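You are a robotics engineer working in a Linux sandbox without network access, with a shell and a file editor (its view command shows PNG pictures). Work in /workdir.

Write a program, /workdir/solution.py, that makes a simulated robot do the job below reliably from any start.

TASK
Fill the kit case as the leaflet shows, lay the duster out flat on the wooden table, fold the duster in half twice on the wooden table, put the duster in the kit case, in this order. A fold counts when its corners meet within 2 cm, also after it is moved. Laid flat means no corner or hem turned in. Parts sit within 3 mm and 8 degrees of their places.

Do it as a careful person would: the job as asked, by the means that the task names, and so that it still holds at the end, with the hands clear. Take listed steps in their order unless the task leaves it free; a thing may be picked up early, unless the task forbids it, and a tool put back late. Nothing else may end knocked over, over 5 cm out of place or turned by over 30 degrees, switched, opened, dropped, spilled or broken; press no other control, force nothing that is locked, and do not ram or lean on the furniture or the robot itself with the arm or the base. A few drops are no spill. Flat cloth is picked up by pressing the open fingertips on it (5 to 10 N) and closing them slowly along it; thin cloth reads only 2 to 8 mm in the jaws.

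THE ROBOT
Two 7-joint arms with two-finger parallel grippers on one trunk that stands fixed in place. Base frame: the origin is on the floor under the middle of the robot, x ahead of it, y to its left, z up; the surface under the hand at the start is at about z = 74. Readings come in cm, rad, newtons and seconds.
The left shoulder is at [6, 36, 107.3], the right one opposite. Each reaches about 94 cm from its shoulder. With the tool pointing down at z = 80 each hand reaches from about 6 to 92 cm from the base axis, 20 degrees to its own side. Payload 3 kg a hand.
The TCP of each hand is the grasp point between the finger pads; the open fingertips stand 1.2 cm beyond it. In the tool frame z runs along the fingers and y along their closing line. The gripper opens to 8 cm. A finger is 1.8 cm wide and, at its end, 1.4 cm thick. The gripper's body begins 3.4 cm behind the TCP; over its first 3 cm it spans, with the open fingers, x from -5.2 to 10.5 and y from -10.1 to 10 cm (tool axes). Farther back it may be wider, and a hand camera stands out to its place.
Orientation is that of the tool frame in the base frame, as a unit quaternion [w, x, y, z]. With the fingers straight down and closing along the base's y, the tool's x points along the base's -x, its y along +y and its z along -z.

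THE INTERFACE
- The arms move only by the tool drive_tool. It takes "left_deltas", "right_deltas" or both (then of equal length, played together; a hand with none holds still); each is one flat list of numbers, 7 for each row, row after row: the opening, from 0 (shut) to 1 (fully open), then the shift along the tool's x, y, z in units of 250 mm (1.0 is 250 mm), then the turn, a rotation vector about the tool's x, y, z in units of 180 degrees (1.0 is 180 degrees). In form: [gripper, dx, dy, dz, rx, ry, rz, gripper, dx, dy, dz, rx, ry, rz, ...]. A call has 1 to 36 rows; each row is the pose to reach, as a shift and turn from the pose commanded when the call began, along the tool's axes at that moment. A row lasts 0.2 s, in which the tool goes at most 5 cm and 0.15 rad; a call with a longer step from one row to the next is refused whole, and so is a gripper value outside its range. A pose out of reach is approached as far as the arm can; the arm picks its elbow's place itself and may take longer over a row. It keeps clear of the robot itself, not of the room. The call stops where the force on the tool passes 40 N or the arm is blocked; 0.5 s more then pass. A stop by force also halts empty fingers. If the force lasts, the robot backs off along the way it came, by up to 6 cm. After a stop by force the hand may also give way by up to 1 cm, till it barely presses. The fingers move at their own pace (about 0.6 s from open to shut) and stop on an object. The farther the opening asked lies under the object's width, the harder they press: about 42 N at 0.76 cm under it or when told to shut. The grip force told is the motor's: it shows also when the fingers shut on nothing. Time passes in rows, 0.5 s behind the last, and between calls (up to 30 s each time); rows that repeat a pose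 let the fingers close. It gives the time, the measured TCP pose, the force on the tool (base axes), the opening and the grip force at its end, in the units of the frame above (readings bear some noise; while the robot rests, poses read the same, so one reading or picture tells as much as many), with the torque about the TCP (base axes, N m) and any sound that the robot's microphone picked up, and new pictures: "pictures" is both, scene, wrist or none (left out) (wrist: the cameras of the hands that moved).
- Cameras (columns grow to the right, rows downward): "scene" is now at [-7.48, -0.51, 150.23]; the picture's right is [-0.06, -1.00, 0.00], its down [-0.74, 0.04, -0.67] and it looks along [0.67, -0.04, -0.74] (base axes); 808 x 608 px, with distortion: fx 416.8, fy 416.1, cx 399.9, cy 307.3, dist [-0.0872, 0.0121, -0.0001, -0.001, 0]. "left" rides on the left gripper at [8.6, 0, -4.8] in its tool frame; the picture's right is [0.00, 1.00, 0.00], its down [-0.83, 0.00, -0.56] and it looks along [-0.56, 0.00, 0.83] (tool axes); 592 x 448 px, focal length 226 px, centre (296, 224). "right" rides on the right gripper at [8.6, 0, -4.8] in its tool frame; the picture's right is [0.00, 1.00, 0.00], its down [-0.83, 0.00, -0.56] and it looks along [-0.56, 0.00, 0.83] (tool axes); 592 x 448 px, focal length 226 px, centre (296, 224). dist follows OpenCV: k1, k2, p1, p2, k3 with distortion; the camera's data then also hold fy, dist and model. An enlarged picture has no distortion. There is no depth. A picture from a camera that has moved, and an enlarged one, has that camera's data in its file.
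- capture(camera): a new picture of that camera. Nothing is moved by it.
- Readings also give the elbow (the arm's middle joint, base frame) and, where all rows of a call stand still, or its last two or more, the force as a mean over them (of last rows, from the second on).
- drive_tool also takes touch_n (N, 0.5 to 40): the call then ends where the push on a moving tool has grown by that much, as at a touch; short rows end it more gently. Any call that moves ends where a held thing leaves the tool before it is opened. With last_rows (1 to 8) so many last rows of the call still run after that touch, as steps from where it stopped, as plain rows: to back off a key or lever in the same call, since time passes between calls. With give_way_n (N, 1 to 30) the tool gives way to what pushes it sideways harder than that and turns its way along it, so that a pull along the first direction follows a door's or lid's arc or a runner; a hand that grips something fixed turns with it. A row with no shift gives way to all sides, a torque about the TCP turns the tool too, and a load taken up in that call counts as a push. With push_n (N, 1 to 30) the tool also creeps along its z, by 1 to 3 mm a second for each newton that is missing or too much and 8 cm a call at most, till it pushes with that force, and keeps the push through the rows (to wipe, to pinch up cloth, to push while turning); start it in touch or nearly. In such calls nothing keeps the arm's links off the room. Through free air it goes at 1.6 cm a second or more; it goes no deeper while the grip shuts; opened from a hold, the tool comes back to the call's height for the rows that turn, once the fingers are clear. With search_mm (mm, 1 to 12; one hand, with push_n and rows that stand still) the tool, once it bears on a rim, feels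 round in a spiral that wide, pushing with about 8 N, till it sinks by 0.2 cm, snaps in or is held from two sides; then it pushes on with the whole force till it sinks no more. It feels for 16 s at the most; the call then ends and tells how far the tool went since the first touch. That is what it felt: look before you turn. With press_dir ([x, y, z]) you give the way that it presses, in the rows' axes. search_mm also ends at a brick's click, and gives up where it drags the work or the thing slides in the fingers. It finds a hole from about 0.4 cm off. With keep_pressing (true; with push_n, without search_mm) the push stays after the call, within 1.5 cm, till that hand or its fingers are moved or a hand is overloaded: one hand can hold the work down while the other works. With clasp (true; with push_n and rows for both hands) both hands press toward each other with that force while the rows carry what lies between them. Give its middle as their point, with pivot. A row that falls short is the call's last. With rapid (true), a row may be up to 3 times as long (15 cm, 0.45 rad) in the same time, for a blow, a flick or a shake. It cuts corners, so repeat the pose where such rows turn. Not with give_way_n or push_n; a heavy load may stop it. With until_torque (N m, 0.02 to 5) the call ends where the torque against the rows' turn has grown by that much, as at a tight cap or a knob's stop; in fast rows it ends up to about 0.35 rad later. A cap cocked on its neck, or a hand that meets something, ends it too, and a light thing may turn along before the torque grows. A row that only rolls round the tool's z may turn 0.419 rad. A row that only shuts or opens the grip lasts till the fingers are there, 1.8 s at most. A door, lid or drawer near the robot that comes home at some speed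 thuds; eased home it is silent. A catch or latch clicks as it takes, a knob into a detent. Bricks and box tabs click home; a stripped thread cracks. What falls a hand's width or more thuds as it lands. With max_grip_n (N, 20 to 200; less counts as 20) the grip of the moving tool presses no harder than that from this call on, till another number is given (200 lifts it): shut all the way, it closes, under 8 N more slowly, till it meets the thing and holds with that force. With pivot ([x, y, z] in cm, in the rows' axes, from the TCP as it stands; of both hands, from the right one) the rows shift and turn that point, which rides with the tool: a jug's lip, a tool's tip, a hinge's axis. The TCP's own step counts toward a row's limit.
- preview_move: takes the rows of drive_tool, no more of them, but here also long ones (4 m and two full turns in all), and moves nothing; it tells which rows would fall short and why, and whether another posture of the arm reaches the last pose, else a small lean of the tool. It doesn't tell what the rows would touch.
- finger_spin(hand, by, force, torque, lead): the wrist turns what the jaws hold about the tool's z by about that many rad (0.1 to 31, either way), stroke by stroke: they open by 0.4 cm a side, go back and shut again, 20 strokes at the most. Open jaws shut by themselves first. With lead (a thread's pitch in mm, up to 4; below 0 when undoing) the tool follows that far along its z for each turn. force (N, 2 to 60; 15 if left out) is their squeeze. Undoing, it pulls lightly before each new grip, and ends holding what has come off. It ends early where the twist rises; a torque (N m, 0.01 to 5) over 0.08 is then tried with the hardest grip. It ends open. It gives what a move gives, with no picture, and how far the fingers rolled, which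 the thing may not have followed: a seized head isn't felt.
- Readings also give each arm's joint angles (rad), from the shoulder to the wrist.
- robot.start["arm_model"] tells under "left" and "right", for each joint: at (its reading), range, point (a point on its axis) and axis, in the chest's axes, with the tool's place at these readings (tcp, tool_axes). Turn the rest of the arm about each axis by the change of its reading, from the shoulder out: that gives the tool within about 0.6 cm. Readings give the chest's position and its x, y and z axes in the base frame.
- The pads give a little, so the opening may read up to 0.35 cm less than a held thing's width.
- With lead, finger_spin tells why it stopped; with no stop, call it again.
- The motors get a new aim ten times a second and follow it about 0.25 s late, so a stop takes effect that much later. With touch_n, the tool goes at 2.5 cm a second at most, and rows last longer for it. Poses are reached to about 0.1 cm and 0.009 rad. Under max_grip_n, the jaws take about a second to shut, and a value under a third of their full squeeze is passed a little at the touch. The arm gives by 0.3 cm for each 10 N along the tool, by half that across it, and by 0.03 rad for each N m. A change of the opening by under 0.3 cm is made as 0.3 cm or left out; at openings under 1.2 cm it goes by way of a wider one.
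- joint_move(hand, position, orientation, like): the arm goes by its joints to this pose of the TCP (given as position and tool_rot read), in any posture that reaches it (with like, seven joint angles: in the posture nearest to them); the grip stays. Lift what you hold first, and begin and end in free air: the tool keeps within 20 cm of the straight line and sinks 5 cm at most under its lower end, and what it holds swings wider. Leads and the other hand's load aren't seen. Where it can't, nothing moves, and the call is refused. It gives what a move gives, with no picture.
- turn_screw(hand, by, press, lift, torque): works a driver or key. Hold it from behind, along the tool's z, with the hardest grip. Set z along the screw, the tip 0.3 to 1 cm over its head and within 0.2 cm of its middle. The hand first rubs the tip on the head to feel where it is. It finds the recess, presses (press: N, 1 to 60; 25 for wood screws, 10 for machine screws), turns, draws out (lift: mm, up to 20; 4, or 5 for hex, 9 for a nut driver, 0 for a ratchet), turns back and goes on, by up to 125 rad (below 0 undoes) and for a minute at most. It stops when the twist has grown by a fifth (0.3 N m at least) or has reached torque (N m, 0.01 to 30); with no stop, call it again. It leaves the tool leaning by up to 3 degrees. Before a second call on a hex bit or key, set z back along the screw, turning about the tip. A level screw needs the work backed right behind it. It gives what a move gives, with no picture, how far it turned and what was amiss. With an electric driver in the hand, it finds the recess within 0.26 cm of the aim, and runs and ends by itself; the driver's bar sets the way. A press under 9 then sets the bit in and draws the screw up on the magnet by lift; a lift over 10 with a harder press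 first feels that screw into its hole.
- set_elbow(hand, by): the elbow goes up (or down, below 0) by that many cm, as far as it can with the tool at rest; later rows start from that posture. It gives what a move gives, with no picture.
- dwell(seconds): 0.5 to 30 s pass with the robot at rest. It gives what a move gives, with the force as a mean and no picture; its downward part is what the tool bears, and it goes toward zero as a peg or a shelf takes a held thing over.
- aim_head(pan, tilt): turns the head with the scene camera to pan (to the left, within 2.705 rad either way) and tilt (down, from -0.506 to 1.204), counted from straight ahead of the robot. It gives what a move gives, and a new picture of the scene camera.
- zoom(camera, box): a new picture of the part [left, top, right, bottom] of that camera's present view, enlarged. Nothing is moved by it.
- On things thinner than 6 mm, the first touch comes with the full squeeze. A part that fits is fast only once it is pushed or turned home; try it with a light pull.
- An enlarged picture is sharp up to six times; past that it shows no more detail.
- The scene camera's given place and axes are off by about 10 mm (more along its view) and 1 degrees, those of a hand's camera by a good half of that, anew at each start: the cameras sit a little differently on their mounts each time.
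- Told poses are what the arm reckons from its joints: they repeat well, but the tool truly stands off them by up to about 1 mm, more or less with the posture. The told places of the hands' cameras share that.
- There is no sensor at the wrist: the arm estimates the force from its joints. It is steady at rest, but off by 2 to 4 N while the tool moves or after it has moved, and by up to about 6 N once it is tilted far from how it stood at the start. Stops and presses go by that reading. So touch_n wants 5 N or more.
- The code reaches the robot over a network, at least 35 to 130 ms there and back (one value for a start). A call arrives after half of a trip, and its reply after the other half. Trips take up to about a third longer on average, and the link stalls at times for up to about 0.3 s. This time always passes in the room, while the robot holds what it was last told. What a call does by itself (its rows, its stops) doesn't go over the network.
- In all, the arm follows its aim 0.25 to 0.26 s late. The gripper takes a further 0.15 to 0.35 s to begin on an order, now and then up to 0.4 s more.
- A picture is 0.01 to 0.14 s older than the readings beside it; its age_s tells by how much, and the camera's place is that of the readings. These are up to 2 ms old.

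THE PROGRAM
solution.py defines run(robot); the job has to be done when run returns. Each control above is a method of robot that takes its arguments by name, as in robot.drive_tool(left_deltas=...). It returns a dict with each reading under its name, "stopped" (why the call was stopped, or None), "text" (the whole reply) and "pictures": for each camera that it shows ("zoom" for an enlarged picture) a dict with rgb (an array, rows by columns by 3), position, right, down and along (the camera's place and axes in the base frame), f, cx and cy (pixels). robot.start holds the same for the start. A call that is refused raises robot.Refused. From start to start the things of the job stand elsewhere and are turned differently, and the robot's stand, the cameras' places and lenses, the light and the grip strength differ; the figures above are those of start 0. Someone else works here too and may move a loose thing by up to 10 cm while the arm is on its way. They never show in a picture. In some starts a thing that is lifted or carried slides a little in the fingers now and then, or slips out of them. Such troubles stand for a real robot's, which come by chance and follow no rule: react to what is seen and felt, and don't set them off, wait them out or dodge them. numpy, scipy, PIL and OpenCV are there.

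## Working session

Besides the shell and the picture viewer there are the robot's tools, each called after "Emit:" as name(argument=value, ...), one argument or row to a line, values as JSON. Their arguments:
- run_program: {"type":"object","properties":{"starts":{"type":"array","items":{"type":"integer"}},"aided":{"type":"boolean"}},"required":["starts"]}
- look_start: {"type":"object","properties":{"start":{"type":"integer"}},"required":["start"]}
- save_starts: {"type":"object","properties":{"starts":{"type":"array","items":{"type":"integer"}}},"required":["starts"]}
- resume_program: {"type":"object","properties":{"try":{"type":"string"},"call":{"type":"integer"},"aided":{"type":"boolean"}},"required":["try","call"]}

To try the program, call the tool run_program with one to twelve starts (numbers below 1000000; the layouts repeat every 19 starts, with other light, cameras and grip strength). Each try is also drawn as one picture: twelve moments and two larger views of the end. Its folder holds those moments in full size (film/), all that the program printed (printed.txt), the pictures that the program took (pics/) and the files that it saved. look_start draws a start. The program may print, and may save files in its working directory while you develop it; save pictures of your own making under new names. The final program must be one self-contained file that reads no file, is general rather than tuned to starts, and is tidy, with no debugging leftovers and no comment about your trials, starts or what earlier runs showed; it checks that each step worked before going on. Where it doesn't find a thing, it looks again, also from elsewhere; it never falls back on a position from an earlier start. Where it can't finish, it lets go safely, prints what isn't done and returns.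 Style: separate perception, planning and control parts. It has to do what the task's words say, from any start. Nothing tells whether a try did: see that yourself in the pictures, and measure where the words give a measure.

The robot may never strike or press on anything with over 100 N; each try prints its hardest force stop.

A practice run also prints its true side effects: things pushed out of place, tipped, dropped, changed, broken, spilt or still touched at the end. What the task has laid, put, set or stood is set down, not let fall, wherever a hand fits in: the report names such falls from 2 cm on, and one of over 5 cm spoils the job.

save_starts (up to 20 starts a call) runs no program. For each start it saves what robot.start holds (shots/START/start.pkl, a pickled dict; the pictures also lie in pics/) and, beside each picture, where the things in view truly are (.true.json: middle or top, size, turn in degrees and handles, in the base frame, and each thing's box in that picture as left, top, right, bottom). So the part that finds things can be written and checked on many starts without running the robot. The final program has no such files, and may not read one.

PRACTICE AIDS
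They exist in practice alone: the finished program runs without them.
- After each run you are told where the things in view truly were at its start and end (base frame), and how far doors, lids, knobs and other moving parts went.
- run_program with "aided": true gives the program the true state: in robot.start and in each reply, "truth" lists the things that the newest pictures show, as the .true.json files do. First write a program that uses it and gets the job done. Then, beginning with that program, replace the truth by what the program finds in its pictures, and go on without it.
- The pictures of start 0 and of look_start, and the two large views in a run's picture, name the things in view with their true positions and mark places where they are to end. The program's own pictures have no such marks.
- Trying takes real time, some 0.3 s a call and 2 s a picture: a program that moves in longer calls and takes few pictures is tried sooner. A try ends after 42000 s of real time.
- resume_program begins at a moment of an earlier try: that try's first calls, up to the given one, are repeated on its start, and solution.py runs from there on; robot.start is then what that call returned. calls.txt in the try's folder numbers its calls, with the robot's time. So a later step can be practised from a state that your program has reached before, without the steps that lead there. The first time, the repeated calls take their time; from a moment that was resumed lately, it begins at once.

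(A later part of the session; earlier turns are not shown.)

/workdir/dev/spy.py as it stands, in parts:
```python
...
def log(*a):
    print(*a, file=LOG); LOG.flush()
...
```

```bash
cd /workdir && cat > dev/t_samp.py <<'E'
import sys, glob, re, numpy as np
nan=float('nan')
S=[]
for r in sys.argv[1:]:
  for f in sorted(glob.glob(f'runs/{r}_start*/log.txt')):
    for l in open(f):
        if l.startswith('SAMPLE'):
            d=eval(l[7:]); d['f']=f.split('/')[1][-7:]; S.append(d)
print('CREASE')
for d in sorted(S,key=lambda d:(d['C']['lean'],d['C']['edge'])):
    print(d['f'],d['k'],{k:d['C'][k] for k in ('lean','edge','opening','push')},d['wr'],d['wr2'],d['b'])
print('HEM')
for d in sorted(S,key=lambda d:(d['H']['lean'],d['H']['edge'])):
    g=np.array(d['gather']); L=np.array(list(d['layer']))
    print(d['f'],d['k'],list(d['H'].values()),d['wl'],d['wl2'],'F',g[L=='F'],'N',g[L=='N'], 'diff',round(g[L=='F'].sum()-g[L=='N'].sum(),1))
E
python3 dev/t_samp.py 065
```

```text
CREASE
_start5 1 {'lean': 0.0, 'edge': -0.9, 'opening': 6.8, 'push': 15.0} 0.32 0.3 [-1.25, 0.3, 0.0]
_start7 1 {'lean': 0.0, 'edge': -0.9, 'opening': 5.6, 'push': 9.0} 0.26 0.26 [0.2, 0.45, 0.3]
_start3 3 {'lean': 10.0, 'edge': 0.15, 'opening': 5.6, 'push': 15.0} 0.9 0.76 [-1.6, -1.05, nan]
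_start7 0 {'lean': 10.0, 'edge': 0.15, 'opening': 5.6, 'push': 9.0} 0.53 0.33 [-0.2, -0.1, -0.05]
_start9 1 {'lean': 10.0, 'edge': 0.15, 'opening': 8.0, 'push': 5.0} 0.36 0.36 [-0.3, 0.0, -0.15]
_start7 3 {'lean': 10.0, 'edge': 0.7, 'opening': 5.6, 'push': 5.0} 0.26 0.26 [-2.05, -1.3, -1.65]
_start8 4 {'lean': 10.0, 'edge': 0.7, 'opening': 4.5, 'push': 15.0} 0.29 0.26 [-0.7, 0.0, -0.8]
start10 3 {'lean': 10.0, 'edge': 1.4, 'opening': 4.5, 'push': 9.0} 0.36 0.36 [0.05, 0.3, 0.2]
_start8 3 {'lean': 10.0, 'edge': 1.4, 'opening': 8.0, 'push': 5.0} 0.67 0.64 [-0.6, -1.7, -0.7]
_start0 2 {'lean': 10.0, 'edge': 2.5, 'opening': 6.8, 'push': 5.0} 0.97 0.33 [0.35, 0.35, 0.05]
start10 0 {'lean': 10.0, 'edge': 2.5, 'opening': 6.8, 'push': 15.0} 0.36 0.36 [-0.8, -0.5, -0.8]
_start3 1 {'lean': 18.0, 'edge': 0.15, 'opening': 6.8, 'push': 15.0} 0.38 0.38 [nan, -0.15, -1.1]
_start3 2 {'lean': 18.0, 'edge': 0.15, 'opening': 6.8, 'push': 9.0} 0.71 0.31 [-1.65, -0.3, 0.4]
_start0 0 {'lean': 18.0, 'edge': 0.7, 'opening': 4.5, 'push': 9.0} 0.16 0.15 [-1.55, -1.25, -0.85]
_start0 3 {'lean': 18.0, 'edge': 0.7, 'opening': 8.0, 'push': 9.0} 0.39 0.36 [-1.65, -0.35, -1.95]
_start0 4 {'lean': 18.0, 'edge': 0.7, 'opening': 6.8, 'push': 5.0} 0.53 0.46 [0.25, 0.4, -0.4]
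_start0 5 {'lean': 18.0, 'edge': 0.7, 'opening': 8.0, 'push': 15.0} 0.39 0.38 [-0.95, -0.3, -0.05]
_start5 2 {'lean': 18.0, 'edge': 0.7, 'opening': 4.5, 'push': 9.0} 0.34 0.34 [nan, -2.05, -2.0]
_start7 2 {'lean': 18.0, 'edge': 0.7, 'opening': 8.0, 'push': 9.0} 0.44 0.44 [-0.25, 0.05, -1.05]
_start8 2 {'lean': 18.0, 'edge': 0.7, 'opening': 4.5, 'push': 5.0} 0.32 0.32 [-0.15, -0.3, -0.3]
_start8 8 {'lean': 18.0, 'edge': 0.7, 'opening': 6.8, 'push': 9.0} 0.42 0.38 [0.55, -0.35, -2.25]
_start0 1 {'lean': 18.0, 'edge': 1.4, 'opening': 5.6, 'push': 9.0} 0.27 0.24 [-0.15, -0.1, -0.5]
_start3 4 {'lean': 18.0, 'edge': 1.4, 'opening': 5.6, 'push': 15.0} 0.48 0.46 [0.0, nan, -0.1]
_start8 6 {'lean': 18.0, 'edge': 1.4, 'opening': 6.8, 'push': 9.0} 0.67 0.67 [-0.55, -2.4, nan]
_start9 0 {'lean': 18.0, 'edge': 1.4, 'opening': 6.8, 'push': 15.0} 0.29 0.29 [-0.95, -0.75, -0.8]
start10 2 {'lean': 18.0, 'edge': 2.5, 'opening': 5.6, 'push': 15.0} 0.36 0.36 [-0.25, 0.25, 0.65]
start10 4 {'lean': 18.0, 'edge': 2.5, 'opening': 4.5, 'push': 5.0} 0.32 0.32 [0.0, 0.3, 0.0]
_start3 0 {'lean': 18.0, 'edge': 2.5, 'opening': 6.8, 'push': 15.0} 0.44 0.44 [-2.15, -0.95, -0.55]
_start5 0 {'lean': 18.0, 'edge': 2.5, 'opening': 8.0, 'push': 5.0} 0.44 0.4 [-0.75, -0.6, -0.4]
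_start7 4 {'lean': 18.0, 'edge': 2.5, 'opening': 6.8, 'push': 15.0} 0.59 0.35 [-0.2, -0.5, -2.15]
_start8 0 {'lean': 18.0, 'edge': 2.5, 'opening': 6.8, 'push': 9.0} 0.58 0.32 [-0.05, -0.05, -0.2]
_start8 5 {'lean': 18.0, 'edge': 2.5, 'opening': 5.6, 'push': 9.0} 0.38 0.38 [0.45, -0.15, -1.1]
_start8 9 {'lean': 18.0, 'edge': 2.5, 'opening': 5.6, 'push': 5.0} 0.64 0.64 [-0.45, -1.15, nan]
HEM
_start7 4 [10.0, 0.4, 5.6, 15.0] 0.66 0.4 F [2.2 1.2] N [3.1 0.8] diff -0.5
_start8 6 [10.0, 0.4, 6.8, 9.0] 0.64 0.64 F [3.1 2.8] N [3.2 2.7] diff 0.0
_start0 1 [10.0, 0.85, 6.8, 5.0] 0.48 0.43 F [1.9 2.5] N [3.1 2.5] diff -1.2
_start8 0 [10.0, 0.85, 6.8, 15.0] 1.25 1.25 F [2.7 2.7] N [3.  3.1] diff -0.7
_start8 9 [10.0, 0.85, 8.0, 15.0] 0.83 0.77 F [4.2 1.8] N [4.4 2.3] diff -0.7
_start8 2 [10.0, 1.6, 6.8, 15.0] 0.48 0.48 F [2.7 3.3] N [2.6 3.8] diff -0.4
_start0 2 [20.0, 0.4, 5.6, 15.0] 1.17 0.89 F [2.3 2.4] N [2.4 2.2] diff 0.1
_start0 4 [20.0, 0.4, 8.0, 5.0] 0.55 0.49 F [3.3 3.1] N [3.9 2.9] diff -0.4
_start0 5 [20.0, 0.4, 8.0, 5.0] 0.4 0.4 F [2.2 4.6] N [1.7 4.9] diff 0.2
start10 2 [20.0, 0.4, 6.8, 5.0] 0.88 0.4 F [ 3.5 -0.4] N [ 3.5 -0.1] diff -0.3
start10 3 [20.0, 0.4, 8.0, 9.0] 0.4 0.4 F [3.7 4.5] N [3.7 4.9] diff -0.4
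_start7 2 [20.0, 0.4, 8.0, 5.0] 1.17 1.12 F [2.3 3. ] N [2.7 3.4] diff -0.8
_start9 0 [20.0, 0.4, 5.6, 15.0] 0.32 0.31 F [3.2 3.2] N [3. 3.] diff 0.4
_start9 1 [20.0, 0.4, 5.6, 15.0] 0.41 0.41 F [2.  2.9] N [2.6 2.5] diff -0.2
_start0 0 [20.0, 0.85, 6.8, 15.0] 0.34 0.32 F [3.7 4. ] N [3.7 3.7] diff 0.3
_start0 3 [20.0, 0.85, 6.8, 9.0] 0.4 0.38 F [3.1 2.4] N [3.1 2.7] diff -0.3
start10 0 [20.0, 0.85, 6.8, 15.0] 0.4 0.4 F [3.6 4.5] N [3.3 4.4] diff 0.4
_start3 0 [20.0, 0.85, 6.8, 15.0] 0.46 0.46 F [4.1 3.2] N [4.1 3.7] diff -0.5
_start3 1 [20.0, 0.85, 8.0, 15.0] 0.41 0.38 F [3.8 3.5] N [5.1 4. ] diff -1.8
_start3 2 [20.0, 0.85, 5.6, 9.0] 1.1 1.08 F [2.  1.5] N [1.8 2.7] diff -1.0
_start5 1 [20.0, 0.85, 5.6, 9.0] 1.23 0.36 F [1.9 1.8] N [1.8 2. ] diff -0.1
_start5 2 [20.0, 0.85, 8.0, 15.0] 0.4 0.38 F [2.8 2.8] N [4.6 3.1] diff -2.1
_start7 0 [20.0, 0.85, 6.8, 15.0] 1.21 1.21 F [2.6 2.8] N [2.8 2.8] diff -0.2
_start7 1 [20.0, 0.85, 6.8, 15.0] 1.23 1.19 F [3.1 2.4] N [2.9 2.3] diff 0.3
_start8 3 [20.0, 0.85, 5.6, 15.0] 0.38 0.35 F [2.3 2. ] N [3.8 1.8] diff -1.3
_start8 4 [20.0, 0.85, 6.8, 15.0] 0.7 0.7 F [2.1 2.8] N [3.1 2.6] diff -0.8
_start8 5 [20.0, 0.85, 5.6, 15.0] 1.15 1.12 F [2.2 2.5] N [2.6 2.4] diff -0.3
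_start8 8 [20.0, 0.85, 5.6, 9.0] 0.48 0.45 F [1.9 2.9] N [2.  2.8] diff 0.0
start10 4 [20.0, 1.6, 6.8, 15.0] 1.04 1.0 F [2.  3.3] N [2.1 4.2] diff -1.0
_start3 3 [20.0, 1.6, 8.0, 15.0] 0.77 0.7 F [4.4 3.8] N [4.4 3.7] diff 0.1
_start3 4 [20.0, 1.6, 6.8, 9.0] 1.3 1.25 F [3.7 1.4] N [3.7 2.5] diff -1.1
_start5 0 [20.0, 1.6, 6.8, 5.0] 0.4 0.38 F [3.8 3.6] N [3.8 4.2] diff -0.6
_start7 3 [20.0, 1.6, 8.0, 9.0] 0.77 0.66 F [2.5 4.3] N [4.4 5.1] diff -2.7
```

```bash
cd /workdir && cat dev/signed.py; python3 dev/signed.py 047 053 054 | cut -c1-260
```

```text
import sys,glob,re,ast,numpy as np
np.set_printoptions(precision=1,suppress=True,linewidth=200)
for run in sys.argv[1:]:
  for d in sorted(glob.glob(f'runs/{run}_*'),key=lambda d:int(d.split('start')[1].split('_')[0])):
    flat=None; last=None
    for l in open(d+'/log.txt'):
        if l.startswith('LOOK'):
            tag=l.split()[2]; m=re.search(r'\((\[\[.*\]\]), ([\d.]+)',l)
            if not m: continue
            c=np.array(ast.literal_eval(m[1]))
            if not tag.startswith('fold'):
                mid=c.mean(0); key=[(p[0]>mid[0],p[1]>mid[1]) for p in c]
                flat=c; names={k:i for i,k in enumerate(key)}; short=l.split('short')[1].split()[0]; last=None; continue
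            if len(names)<4 or last==tag: continue
            last=tag
            FL,FR,NL,NR=(names[k] for k in ((1,1),(1,0),(0,1),(0,0))); order=[FL,NL,FR,NR]
            if tag=='fold1': print(d[5:],'short',short,'len L,R %.1f %.1f'%(np.linalg.norm(flat[FL]-flat[NL]),np.linalg.norm(flat[FR]-flat[NR])),'fold1 far-near L',c[FL]-c[NL],'R',c[FR]-c[NR])
            else:
                o=np.argsort(c[:,2]); print('      fold2',' '.join(f"{n}{c[i]-[*c.mean(0)[:2],74]}" for n,i in zip(('FL','NL','FR','NR'),order)))
        elif l.startswith('FOLDED tray'):
            c=np.array(ast.literal_eval(re.search(r'\[\[.*\]\]',l)[0])); print('      tray ',' '.join(f"{n}{c[i]-[*c.mean(0)[:2],0]}" for n,i in zip(('FL','NL','FR','NR'),order)), c.mean(0)[:2])
047_start0 short 0.9 len L,R 32.5 32.1 fold1 far-near L [-0.9  0.3  0. ] R [-0.4  0.2 -0.1]
      fold2 FL[-1.2 -0.4  0.4] NL[0.4 0.1 0.1] FR[ 0.1 -0.1  1. ] NR[0.7 0.3 1. ]
      tray  FL[ 0.5 -0.8  0.7] NL[-0.  -0.4  0.5] FR[0.  0.1 1.1] NR[-0.5  1.1  0.8] [-7.5 -7.2]
047_start1 short 0.8 len L,R 32.9 32.6 fold1 far-near L [-0.6  0.   0. ] R [-0.6 -0.4 -0.4]
      fold2 FL[-0.5 -1.6  0.3] NL[ 0.1 -2.   0.1] FR[-1.1  1.4  0.1] NR[1.4 2.  0.1]
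047_start3 short 0.8 len L,R 32.9 32.7 fold1 far-near L [-4.3 -1.6 -0.2] R [-0.2 -1.7 -0.2]
047_start5 short 0.7 len L,R 32.8 32.8 fold1 far-near L [-0.4  0.3 -0.2] R [-0.9  0.2 -0.3]
      fold2 FL[-2.5 -0.5  0.1] NL[-0.5  0.3  0.1] FR[1.2 0.3 0.3] NR[ 1.6 -0.   0.7]
047_start6 short 0.8 len L,R 32.7 32.6 fold1 far-near L [-3.8 -1.4 -0.5] R [-1.1 -1.9 -0.4]
047_start13 short 0.9 len L,R 32.9 33.0 fold1 far-near L [-1.4  0.  -0.3] R [-0.8 -0.4 -0.2]
      fold2 FL[-0.2  0.6  0.5] NL[ 0.4 -0.1  0.1] FR[-0.5 -0.3  0.6] NR[ 0.3 -0.2  1. ]
      tray  FL[-0.5  0.7  0.6] NL[0.2 0.3 0.5] FR[ 0.  -0.7  0.8] NR[ 0.2 -0.3  1.2] [-8.1 -7.8]
047_start17 short 0.8 len L,R 33.3 33.1 fold1 far-near L [-0.4 -2.2 -0.6] R [ 2.5 -2.  -0.2]
      fold2 FL[-2.2 -3.4  0.2] NL[1.1 4.  0.1] FR[-1.9 -7.5  0.1] NR[3.  6.9 0.1]
047_start18 short 0.9 len L,R 33.0 31.7 fold1 far-near L [-0.7 -0.1 -0.2] R [-0.8 -0.4 -0.7]
      fold2 FL[0.1 0.4 0.7] NL[0.6 0.2 0.4] FR[-0.6 -0.3  0.6] NR[-0.  -0.4  1.2]
      tray  FL[-0.2 -0.1  0.7] NL[-0.2  0.3  0.5] FR[ 0.1 -0.2  0.8] NR[0.1 0.1 1.2] [-7.8 -7.8]
053_start0 short 1.0 len L,R 31.7 32.9 fold1 far-near L [-0.8 -0.9  0.3] R [-0.5 -0.8  0. ]
      fold2 FL[0.3 1.  0.1] NL[0.8 0.8 0.1] FR[-2.  -1.6  0.5] NR[ 0.9 -0.1  0.7]
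053_start3 short 1.1 len L,R 33.3 33.1 fold1 far-near L [-0.7 -0.5 -1.2] R [-0.9 -0.3 -0.3]
      fold2 FL[0.  0.2 0.4] NL[-0.3  0.2  0.1] FR[-0.4 -0.6  0.4] NR[0.7 0.3 0.9]
      tray  FL[-1.  -0.3  0.5] NL[0.9 0.4 0.5] FR[-0.3 -0.2  0.6] NR[ 0.3 -0.1  0.8] [-6.5 -7.6]
053_start6 short 0.5 len L,R 33.3 32.4 fold1 far-near L [-2.8  0.2 -0.2] R [-1.  -0.8 -1. ]
      fold2 FL[-0.1  0.6  0.2] NL[ 0.1 -0.7  0.2] FR[-0.8 -0.4  0.7] NR[0.8 0.5 1.2]
      tray  FL[-0.8 -0.4  0.5] NL[2.3 2.2 0.5] FR[-0.8 -1.1  0.5] NR[-0.8 -0.7  1.3] [-7.3 -7.7]
053_start12 short 0.9 len L,R 33.4 33.1 fold1 far-near L [ 0.6  0.5 -0.5] R [-0.9  0.1 -0.2]
      fold2 FL[-1.8  0.4  0.1] NL[0.8 1.7 0.1] FR[ 0.3 -1.1  0.4] NR[ 0.7 -1.2  0.7]
053_start17 short 1.2 len L,R 32.6 32.3 fold1 far-near L [ 0.2  0.1 -0.1] R [-0.7  0.1 -0.1]
053_start18 short 1.1 len L,R 32.2 33.1 fold1 far-near L [-0.9 -0.2  0.5] R [-0.9 -0.3 -0.3]
      fold2 FL[-0.2  0.7  0.1] NL[ 0.  -0.   0.1] FR[-0.4 -0.4  0.6] NR[ 0.5 -0.2  0.9]
      tray  FL[-1.2  0.7  0.8] NL[-0.8  0.6  0.7] FR[ 0.9 -0.8  0.6] NR[ 1.2 -0.7  1.2] [-7.7 -7.4]
054_start0 short 0.7 len L,R 33.2 33.4 fold1 far-near L [-0.8  0.  -1.1] R [-0.4  0.1 -0.1]
      fold2 FL[0.2 1.2 0.3] NL[0.4 0.6 0.1] FR[-1.4 -2.2  1.6] NR[0.7 0.3 0.5]
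054_start3 short 0.3 len L,R 33.6 33.7 fold1 far-near L [-1.  0.  0.] R [-0.8 -0.3 -0.2]
      fold2 FL[-0.3  0.3  0.2] NL[0.4 0.3 0.1] FR[-0.3 -0.3  0.5] NR[ 0.2 -0.4  0.7]
054_start5 short 0.2 len L,R 33.1 33.6 fold1 far-near L [-1.9 -0.3 -0.1] R [-1.2 -0.4 -0.2]
      fold2 FL[ 0.2 -0.6  0.1] NL[-0.1 -1.8  0.1] FR[-1.7  0.5  0.1] NR[1.5 1.9 0.1]
054_start6 short 0.4 len L,R 33.4 33.4 fold1 far-near L [-1.4  0.2 -0.2] R [-0.4 -0.1 -0.5]
      fold2 FL[0.1 0.9 0.2] NL[0.5 0.1 0.1] FR[-1.6 -1.6  0.3] NR[1.  0.5 1.1]
054_start15 short 0.3 len L,R 33.4 33.4 fold1 far-near L [-1.1  0.  -0.4] R [-0.1 -0.4 -0.9]
      fold2 FL[-0.1  0.4  0.3] NL[ 0.1 -0.1  0.1] FR[-0.7 -0.4  0.4] NR[0.8 0.2 1.3]
054_start17 short 0.7 len L,R 33.6 32.8 fold1 far-near L [-0.9 -0.2 -0.2] R [-1.4 -0.4 -0.8]
      fold2 FL[ 0.4 -1.1  0.2] NL[ 0.5 -1.3  0.1] FR[-1.   1.   0.1] NR[0.2 1.5 0.9]
```

```bash
cd /workdir && cat dev/mont.py; python3 dev/mont.py v/a.png 6 240 $(for s in 0 3 5 7 8 9 10; do ls runs/065_start$s/pin_0[0]_?.jpg; done; for s in 0 3 5 7 9; do ls runs/065_start$s/pin_01_?.jpg; done)
```

```text
import sys, cv2, numpy as np
# usage: mont.py out cols width files...
out, cols, w = sys.argv[1], int(sys.argv[2]), int(sys.argv[3])
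ims = []
for f in sys.argv[4:]:
    im = cv2.imread(f)
    h = int(w * .7568)
    s = min(w / im.shape[1], h / im.shape[0])
    im = cv2.resize(im, None, fx=s, fy=s, interpolation=cv2.INTER_AREA if s < 1 else cv2.INTER_CUBIC)
    c = np.zeros((h, w, 3), np.uint8); c[:im.shape[0], :im.shape[1]] = im[:h, :w]
    p = f.split('/')
    cv2.putText(c, (p[1] + ' ' if len(p) > 2 else '') + p[-1][:-4], (5, 15), 0, .5, (0, 255, 255), 1)
    ims.append(c)
while len(ims) % cols: ims.append(np.zeros_like(ims[0]))
cv2.imwrite(out, np.vstack([np.hstack(ims[k:k + cols]) for k in range(0, len(ims), cols)]))
```

View /workdir/v/a.png

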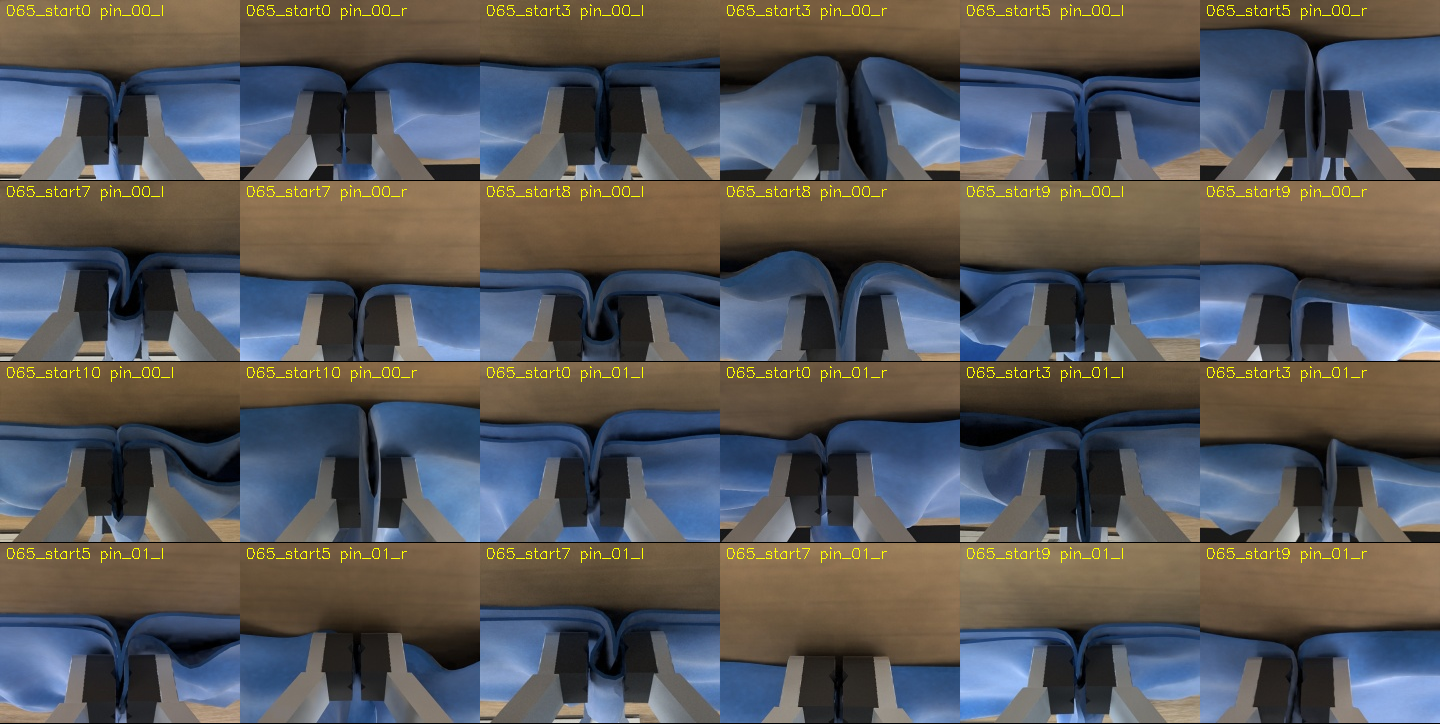

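```bash
cd /workdir && cat dev/t_f2.py; ls runs/05[34]_start*/top_*fold2.jpg | tr '\n' ' '
```

```text
import sys
sys.argv=['x']
exec(open('dev/t_folds.py').read().split("if __name__")[0])
for i in [0,2,3,5,7,15,17]:
    T, case, _ = scene(i); P = DusterPlanner(T, case)
    c = np.array([T.front + 19.5, P.lane]) + np.array([[1, -1], [1, 1], [-1, 1], [-1, -1]]) * 16.65
    f1 = P.first_fold(c, 1.0)
    print(i, T.front, P.lane, f1 and f1.centre - [T.front, P.lane], T.leaflet.round(0).tolist())
    if not f1: continue
    for dy in (-2,-1,0,1,2):
        row=[]
        for dx in (-2,-1,0,1,2):
            s=''
            for turn in (-4,0,4):
                cen=f1.centre+[dx,dy]
                f2=P.second_fold(cen+heading(turn)*8.3, cen-heading(turn)*8.3)
                s+='#' if f2 else '.'
            row.append(s)
        print('   ',dy,row)
runs/053_start0/top_10_fold2.jpg runs/053_start0/top_11_fold2.jpg runs/053_start12/top_06_fold2.jpg runs/053_start12/top_07_fold2.jpg runs/053_start18/top_08_fold2.jpg runs/053_start3/top_09_fold2.jpg runs/053_start6/top_11_fold2.jpg runs/054_start0/top_13_fold2.jpg runs/054_start15/top_07_fold2.jpg runs/054_start17/top_10_fold2.jpg runs/054_start3/top_07_fold2.jpg runs/054_start5/top_07_fold2.jpg runs/054_start6/top_08_fold2.jpg 
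```

```bash
cd /workdir && cat dev/setups.py dev/lab.py dev/last.sh; cat dev/c20.py | head -60
```

```text
SETUPS = {3: ({'front': 40.0, 'back': 109.9, 'left': 55.4, 'right': -58.45, 'leaflet': [[77.44, -18.44], [86.18, 22.65]]}, [59.93, -29.0, -0.32], {'left': [0.04672, 0.77828, 0.54155, 0.00987, 0.00328, -0.00229], 'right': [-0.25366, -0.39019, -0.95862, 0.00114, 0.00291, -0.00265]}), 15: ({'front': 25.0, 'back': 94.6, 'left': 50.6, 'right': -63.25, 'leaflet': [[68.89, -27.52], [62.32, 13.96]]}, [44.99, -33.97, 0.36], {'left': [-0.64086, 0.65769, 0.05491, -0.00713, -0.00607, -0.00075], 'right': [0.46435, 0.10472, 1.2399, -0.00733, -0.00306, -0.00343]}), 5: ({'front': 30.1, 'back': 100.0, 'left': 35.6, 'right': -78.25, 'leaflet': [[79.61, -60.13], [66.64, -20.18]]}, [49.99, -48.99, 0.41], {'left': [-0.35084, -0.18678, 0.15378, 0.0038, -0.02004, 0.00297], 'right': [0.08764, 0.23082, -0.52644, 0.00179, 0.00121, 0.00602]}), 6: ({'front': 40.0, 'back': 109.3, 'left': 55.4, 'right': -58.15, 'leaflet': [[82.15, -31.88], [83.25, 10.11]]}, [60.0, -29.03, 0.14], {'left': [0.03724, 0.54341, 0.34294, -0.01168, -0.00791, 0.00457], 'right': [-0.03222, -0.12267, 0.21495, 0.0034, -0.00636, -0.00017]}), 0: ({'front': 34.9, 'back': 104.5, 'left': 50.6, 'right': -63.25, 'leaflet': [[76.5, -36.05], [78.7, 5.9]]}, [54.91, -34.05, 0.32], {'left': [0.07025, 0.2293, -0.52714, -0.00148, -0.0024, -0.00102], 'right': [0.58763, 0.40846, 0.09241, 0.00767, 0.00721, -0.0042]}), 17: ({'front': 25.0, 'back': 94.6, 'left': 40.7, 'right': -73.15, 'leaflet': [[65.92, -42.66], [72.49, -1.18]]}, [45.01, -43.94, 0.02], {'left': [-0.25356, -0.34587, 0.6299, -0.00465, -0.00923, 0.01182], 'right': [0.8066, 0.0945, -1.09257, -0.00299, -0.00402, -0.01137]})}
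class Lab:
    """Helpers for experiments resumed from an earlier run."""
    def __init__(s, robot, table, case, mount=None):
        s.robot = Spy(robot); s.n = 0
        s.place = Workplace(s.robot); s.arms = s.place.arms
        s.place.case = Case(*case); s.place.table = T = Table.__new__(Table); vars(T).update(table); T.leaflet = np.array(T.leaflet)
        s.work = DusterWork(s.place); s.planner = s.work.planner
        if mount: s.place.eyes.mount = {h: np.array(m) for h, m in mount.items()}
    def truth(s, tag):
        s.robot.capture(camera='scene'); t = TRUTH['duster']; log(tag, 'call', s.robot.n, t['own_corners'], mismatch().max(), t['top_z'], [s.arms.width(h) for h in HANDS]); return np.array(t['own_corners'])
    def corners(s):
        """far right, far left, near left, near right"""
        s.robot.capture(camera='scene'); c = np.array(TRUTH['duster']['own_corners'])[:, :2]; m = c.mean(0)
        return np.array(sorted(c, key=lambda p: (bearing(p - m) + 90) % 360))
    def save(s, rgb, tag):
        s.n += 1; cv2.imwrite(f'top_{s.n:02d}_{tag}.jpg', cv2.resize(np.ascontiguousarray(rgb[..., ::-1]), (400, 300), interpolation=cv2.INTER_AREA))
    def snap(s, h, tag, box=(186, 200, 406, 366)):
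        s.save(s.robot.zoom(camera=h, box=list(box))['pictures']['zoom']['rgb'], tag)
    def scene(s, point, tag, half=18, cam='scene'):
        pic = Picture.read(s.robot.capture(camera=cam)['pictures'][cam]); c = pic.project(point); r = half * pic.f / dist(pic.position, point)
        box = [int(v) for v in (max(c[0] - r * 1.33, 0), max(c[1] - r, 0), min(c[0] + r * 1.33, pic.size[0]), min(c[1] + r, pic.size[1]))]
        s.snap(cam, tag, box)
    def top(s, tag, xy, h='left', spots=()):
        a = s.arms; a.rise(HANDS, 88); o = HANDS[1 - HANDS.index(h)]
        s.place.go({o: Pose((40, SIDE[o] * 35, 108)), h: Pose((xy[0] - 2, xy[1], 106), 0, 25)}, opening=8)
        pic = Picture.read(s.robot.capture(camera=h)['pictures'][h])
        plan = Plan(pic, (xy[0] - 16.5, xy[1] - 22), (xy[0] + 16.5, xy[1] + 22), 74.3, .11)
        im = np.uint8(np.clip(plan.rgb, 0, 255))[::-1, ::-1].copy()
        for p in TRUTH['duster']['own_corners']: cv2.circle(im, (int(im.shape[1] - 1 - (p[1] - plan.low[1]) / .11), int(im.shape[0] - 1 - (p[0] - plan.low[0]) / .11)), 3, (255, 0, 0), 1)
        s.save(im, tag); log('TOP', tag, TRUTH['duster']['own_corners'], mismatch(), TRUTH['duster']['top_z'])
        for p in spots:
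            c = pic.project(at(p, 74.5)); s.snap(h, tag + 'z', [int(v) for v in (c[0] - 48, c[1] - 36, c[0] + 48, c[1] + 36)])
        return Sheet(plan, 0.2)
def mismatch():
    c = np.array(TRUTH['duster']['own_corners'])
    return np.array([[dist(a, b) for b in c] for a in c])[np.triu_indices(4, 1)].round(1)
START6 = (dict(front=40.0, back=109.9, right=-58.3, left=55.4, leaflet=[[82.2, -31.9], [83.2, 10.1]]), (60.0, -29.0, 0.0))
def run(robot):
    lab = Lab(robot, *SETUP)
    try: experiment(lab, lab.arms)
    except Exception: log(traceback.format_exc()); print('crashed')
def next_variant(variants):
    try:
        n = int(open('/workdir/dev/counter').read()); open('/workdir/dev/counter', 'w').write(str(n + 1))
    except Exception as e:
        log('no counter', e); n = int.from_bytes(os.urandom(2), 'big')
    v = variants[n % len(variants)]; log('VARIANT', n, v); return v
#!/bin/bash
# montage and log of the newest run: last.sh cols width
cd /workdir; d=$(ls -d runs/* | tail -1); echo $d; grep -vE "^   #" $d/log.txt | cut -c1-230; grep -E "STOP|short" $d/log.txt | cut -c1-260 | head; python3 dev/mont.py v/a.png ${1:-4} ${2:-300} $d/top_*.jpg
SETUP = START6
def edge_pose(site, yaw, pitch, z):
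    p = Pose((0, 0, 0), yaw, pitch); e = p.place([-0.9 * np.sign(pitch), 0, FINGERTIP])
    return p.moved_to(at(site, TABLE_Z + z) - e)
def truth(lab, tag):
    lab.robot.capture(camera='scene'); log(tag, 'call', lab.robot.n, TRUTH['duster']['own_corners'], mismatch(), TRUTH['duster']['top_z'], [lab.arms.width(h) for h in HANDS])
def close(arms, hands, o, push):
    P = arms.poses(hands); sh = (1, 1, 1, .85, .7, .55, .4, .2, 0, 0)
    rows = [{h: p.shifted(p.axes[:, 1] * .03 * (k % 2)) for h, p in P.items()} for k in range(len(sh))]
    if not arms.send(rows, [{h: o * s for h in hands} for s in sh], push_n=push, max_grip_n=200): arms.jaws(hands, 0.0)
def rolled(step, most):
    for roll in np.arange(most, -1, -2.0):
        s = {h: p.turned([0, 1, 0], roll) for h, p in step.items()}
        if min(clearance([], p, 0) for p in s.values()) > 0.8: break
    return s
def lay(lab, arms, X, y, roll):
    F = lab.place.table.front; pair = Pair(arms.poses()); L = 14.2
    step = lambda x, h, r: rolled(pair.step(np.array([x, y]), h), r)
    arms.move(*pair.swing(np.array([F, y]), 74 + L + 3, 74 + L + 3), pace=2.2); truth(lab, 'HANG')
    arms.move(step(F + .5, 74 + L + 1.5, roll), pace=2.2); truth(lab, 'ROLLED'); lab.snap('left', 'rolled', (100, 100, 492, 394)); lab.scene(np.array([F, y, 82]), 'hang', 16)
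    end = X + 4.9
    log(arms.move(step(F + .5, 74 + L - 3.6, roll), step(F + 9, 74 + L - 3.8, roll), pace=1.6)); truth(lab, 'IN'); lab.snap('left', 'in', (100, 100, 492, 394))
    log(arms.move(*[step(x, z, roll) for x, z in np.linspace((F + 9, 74 + L - 3.8), (end, 76.3), 6)[1:-1]], {h: resting(p, 8.0, TABLE_Z + .5) for h, p in step(end, 76, 0).items()}, pace=1.6))
    lab.snap('left', 'down'); truth(lab, 'DOWN')
    P = arms.poses(); n = 6
    arms.send([{h: p.shifted([4.5 * (k + 1) / n, 0, 0]) for h, p in P.items()} for k in range(n)], [{h: 8 * (k + 1) / n for h in HANDS} for k in range(n)])
    truth(lab, 'OPEN'); arms.shift(HANDS, np.array([1.5, 0, 5]), pace=1.0)
    return lab.top('fold2', (X, y), spots=[(X - 8, y + 8)])
def experiment(lab, arms):
    crease, hem, inside, stroke, o, pitch = np.array([61.3, 3.7]), np.array([45.1, 3.7]), 0.3, 1.3, 8.0, -20
    u = unit(crease - hem); way = bearing(u)
    E = lambda d, z: {'left': edge_pose(hem + u * d, way, pitch, z), 'right': edge_pose(crease - u * 0.7, way + 180, -15, max(z, 1.2))}
    assert lab.place.approach(E(-1.0, 0.5), o)
    arms.move(E(-1.0, 0.25), E(stroke, 0.25), pace=0.4); arms.move(E(stroke, 1.5), E(inside, 1.5), E(inside, 0.7), pace=0.8)
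    close(arms, HANDS, o, 9); truth(lab, 'SHUT')
    lay(lab, arms, 55, 3, 70)
```

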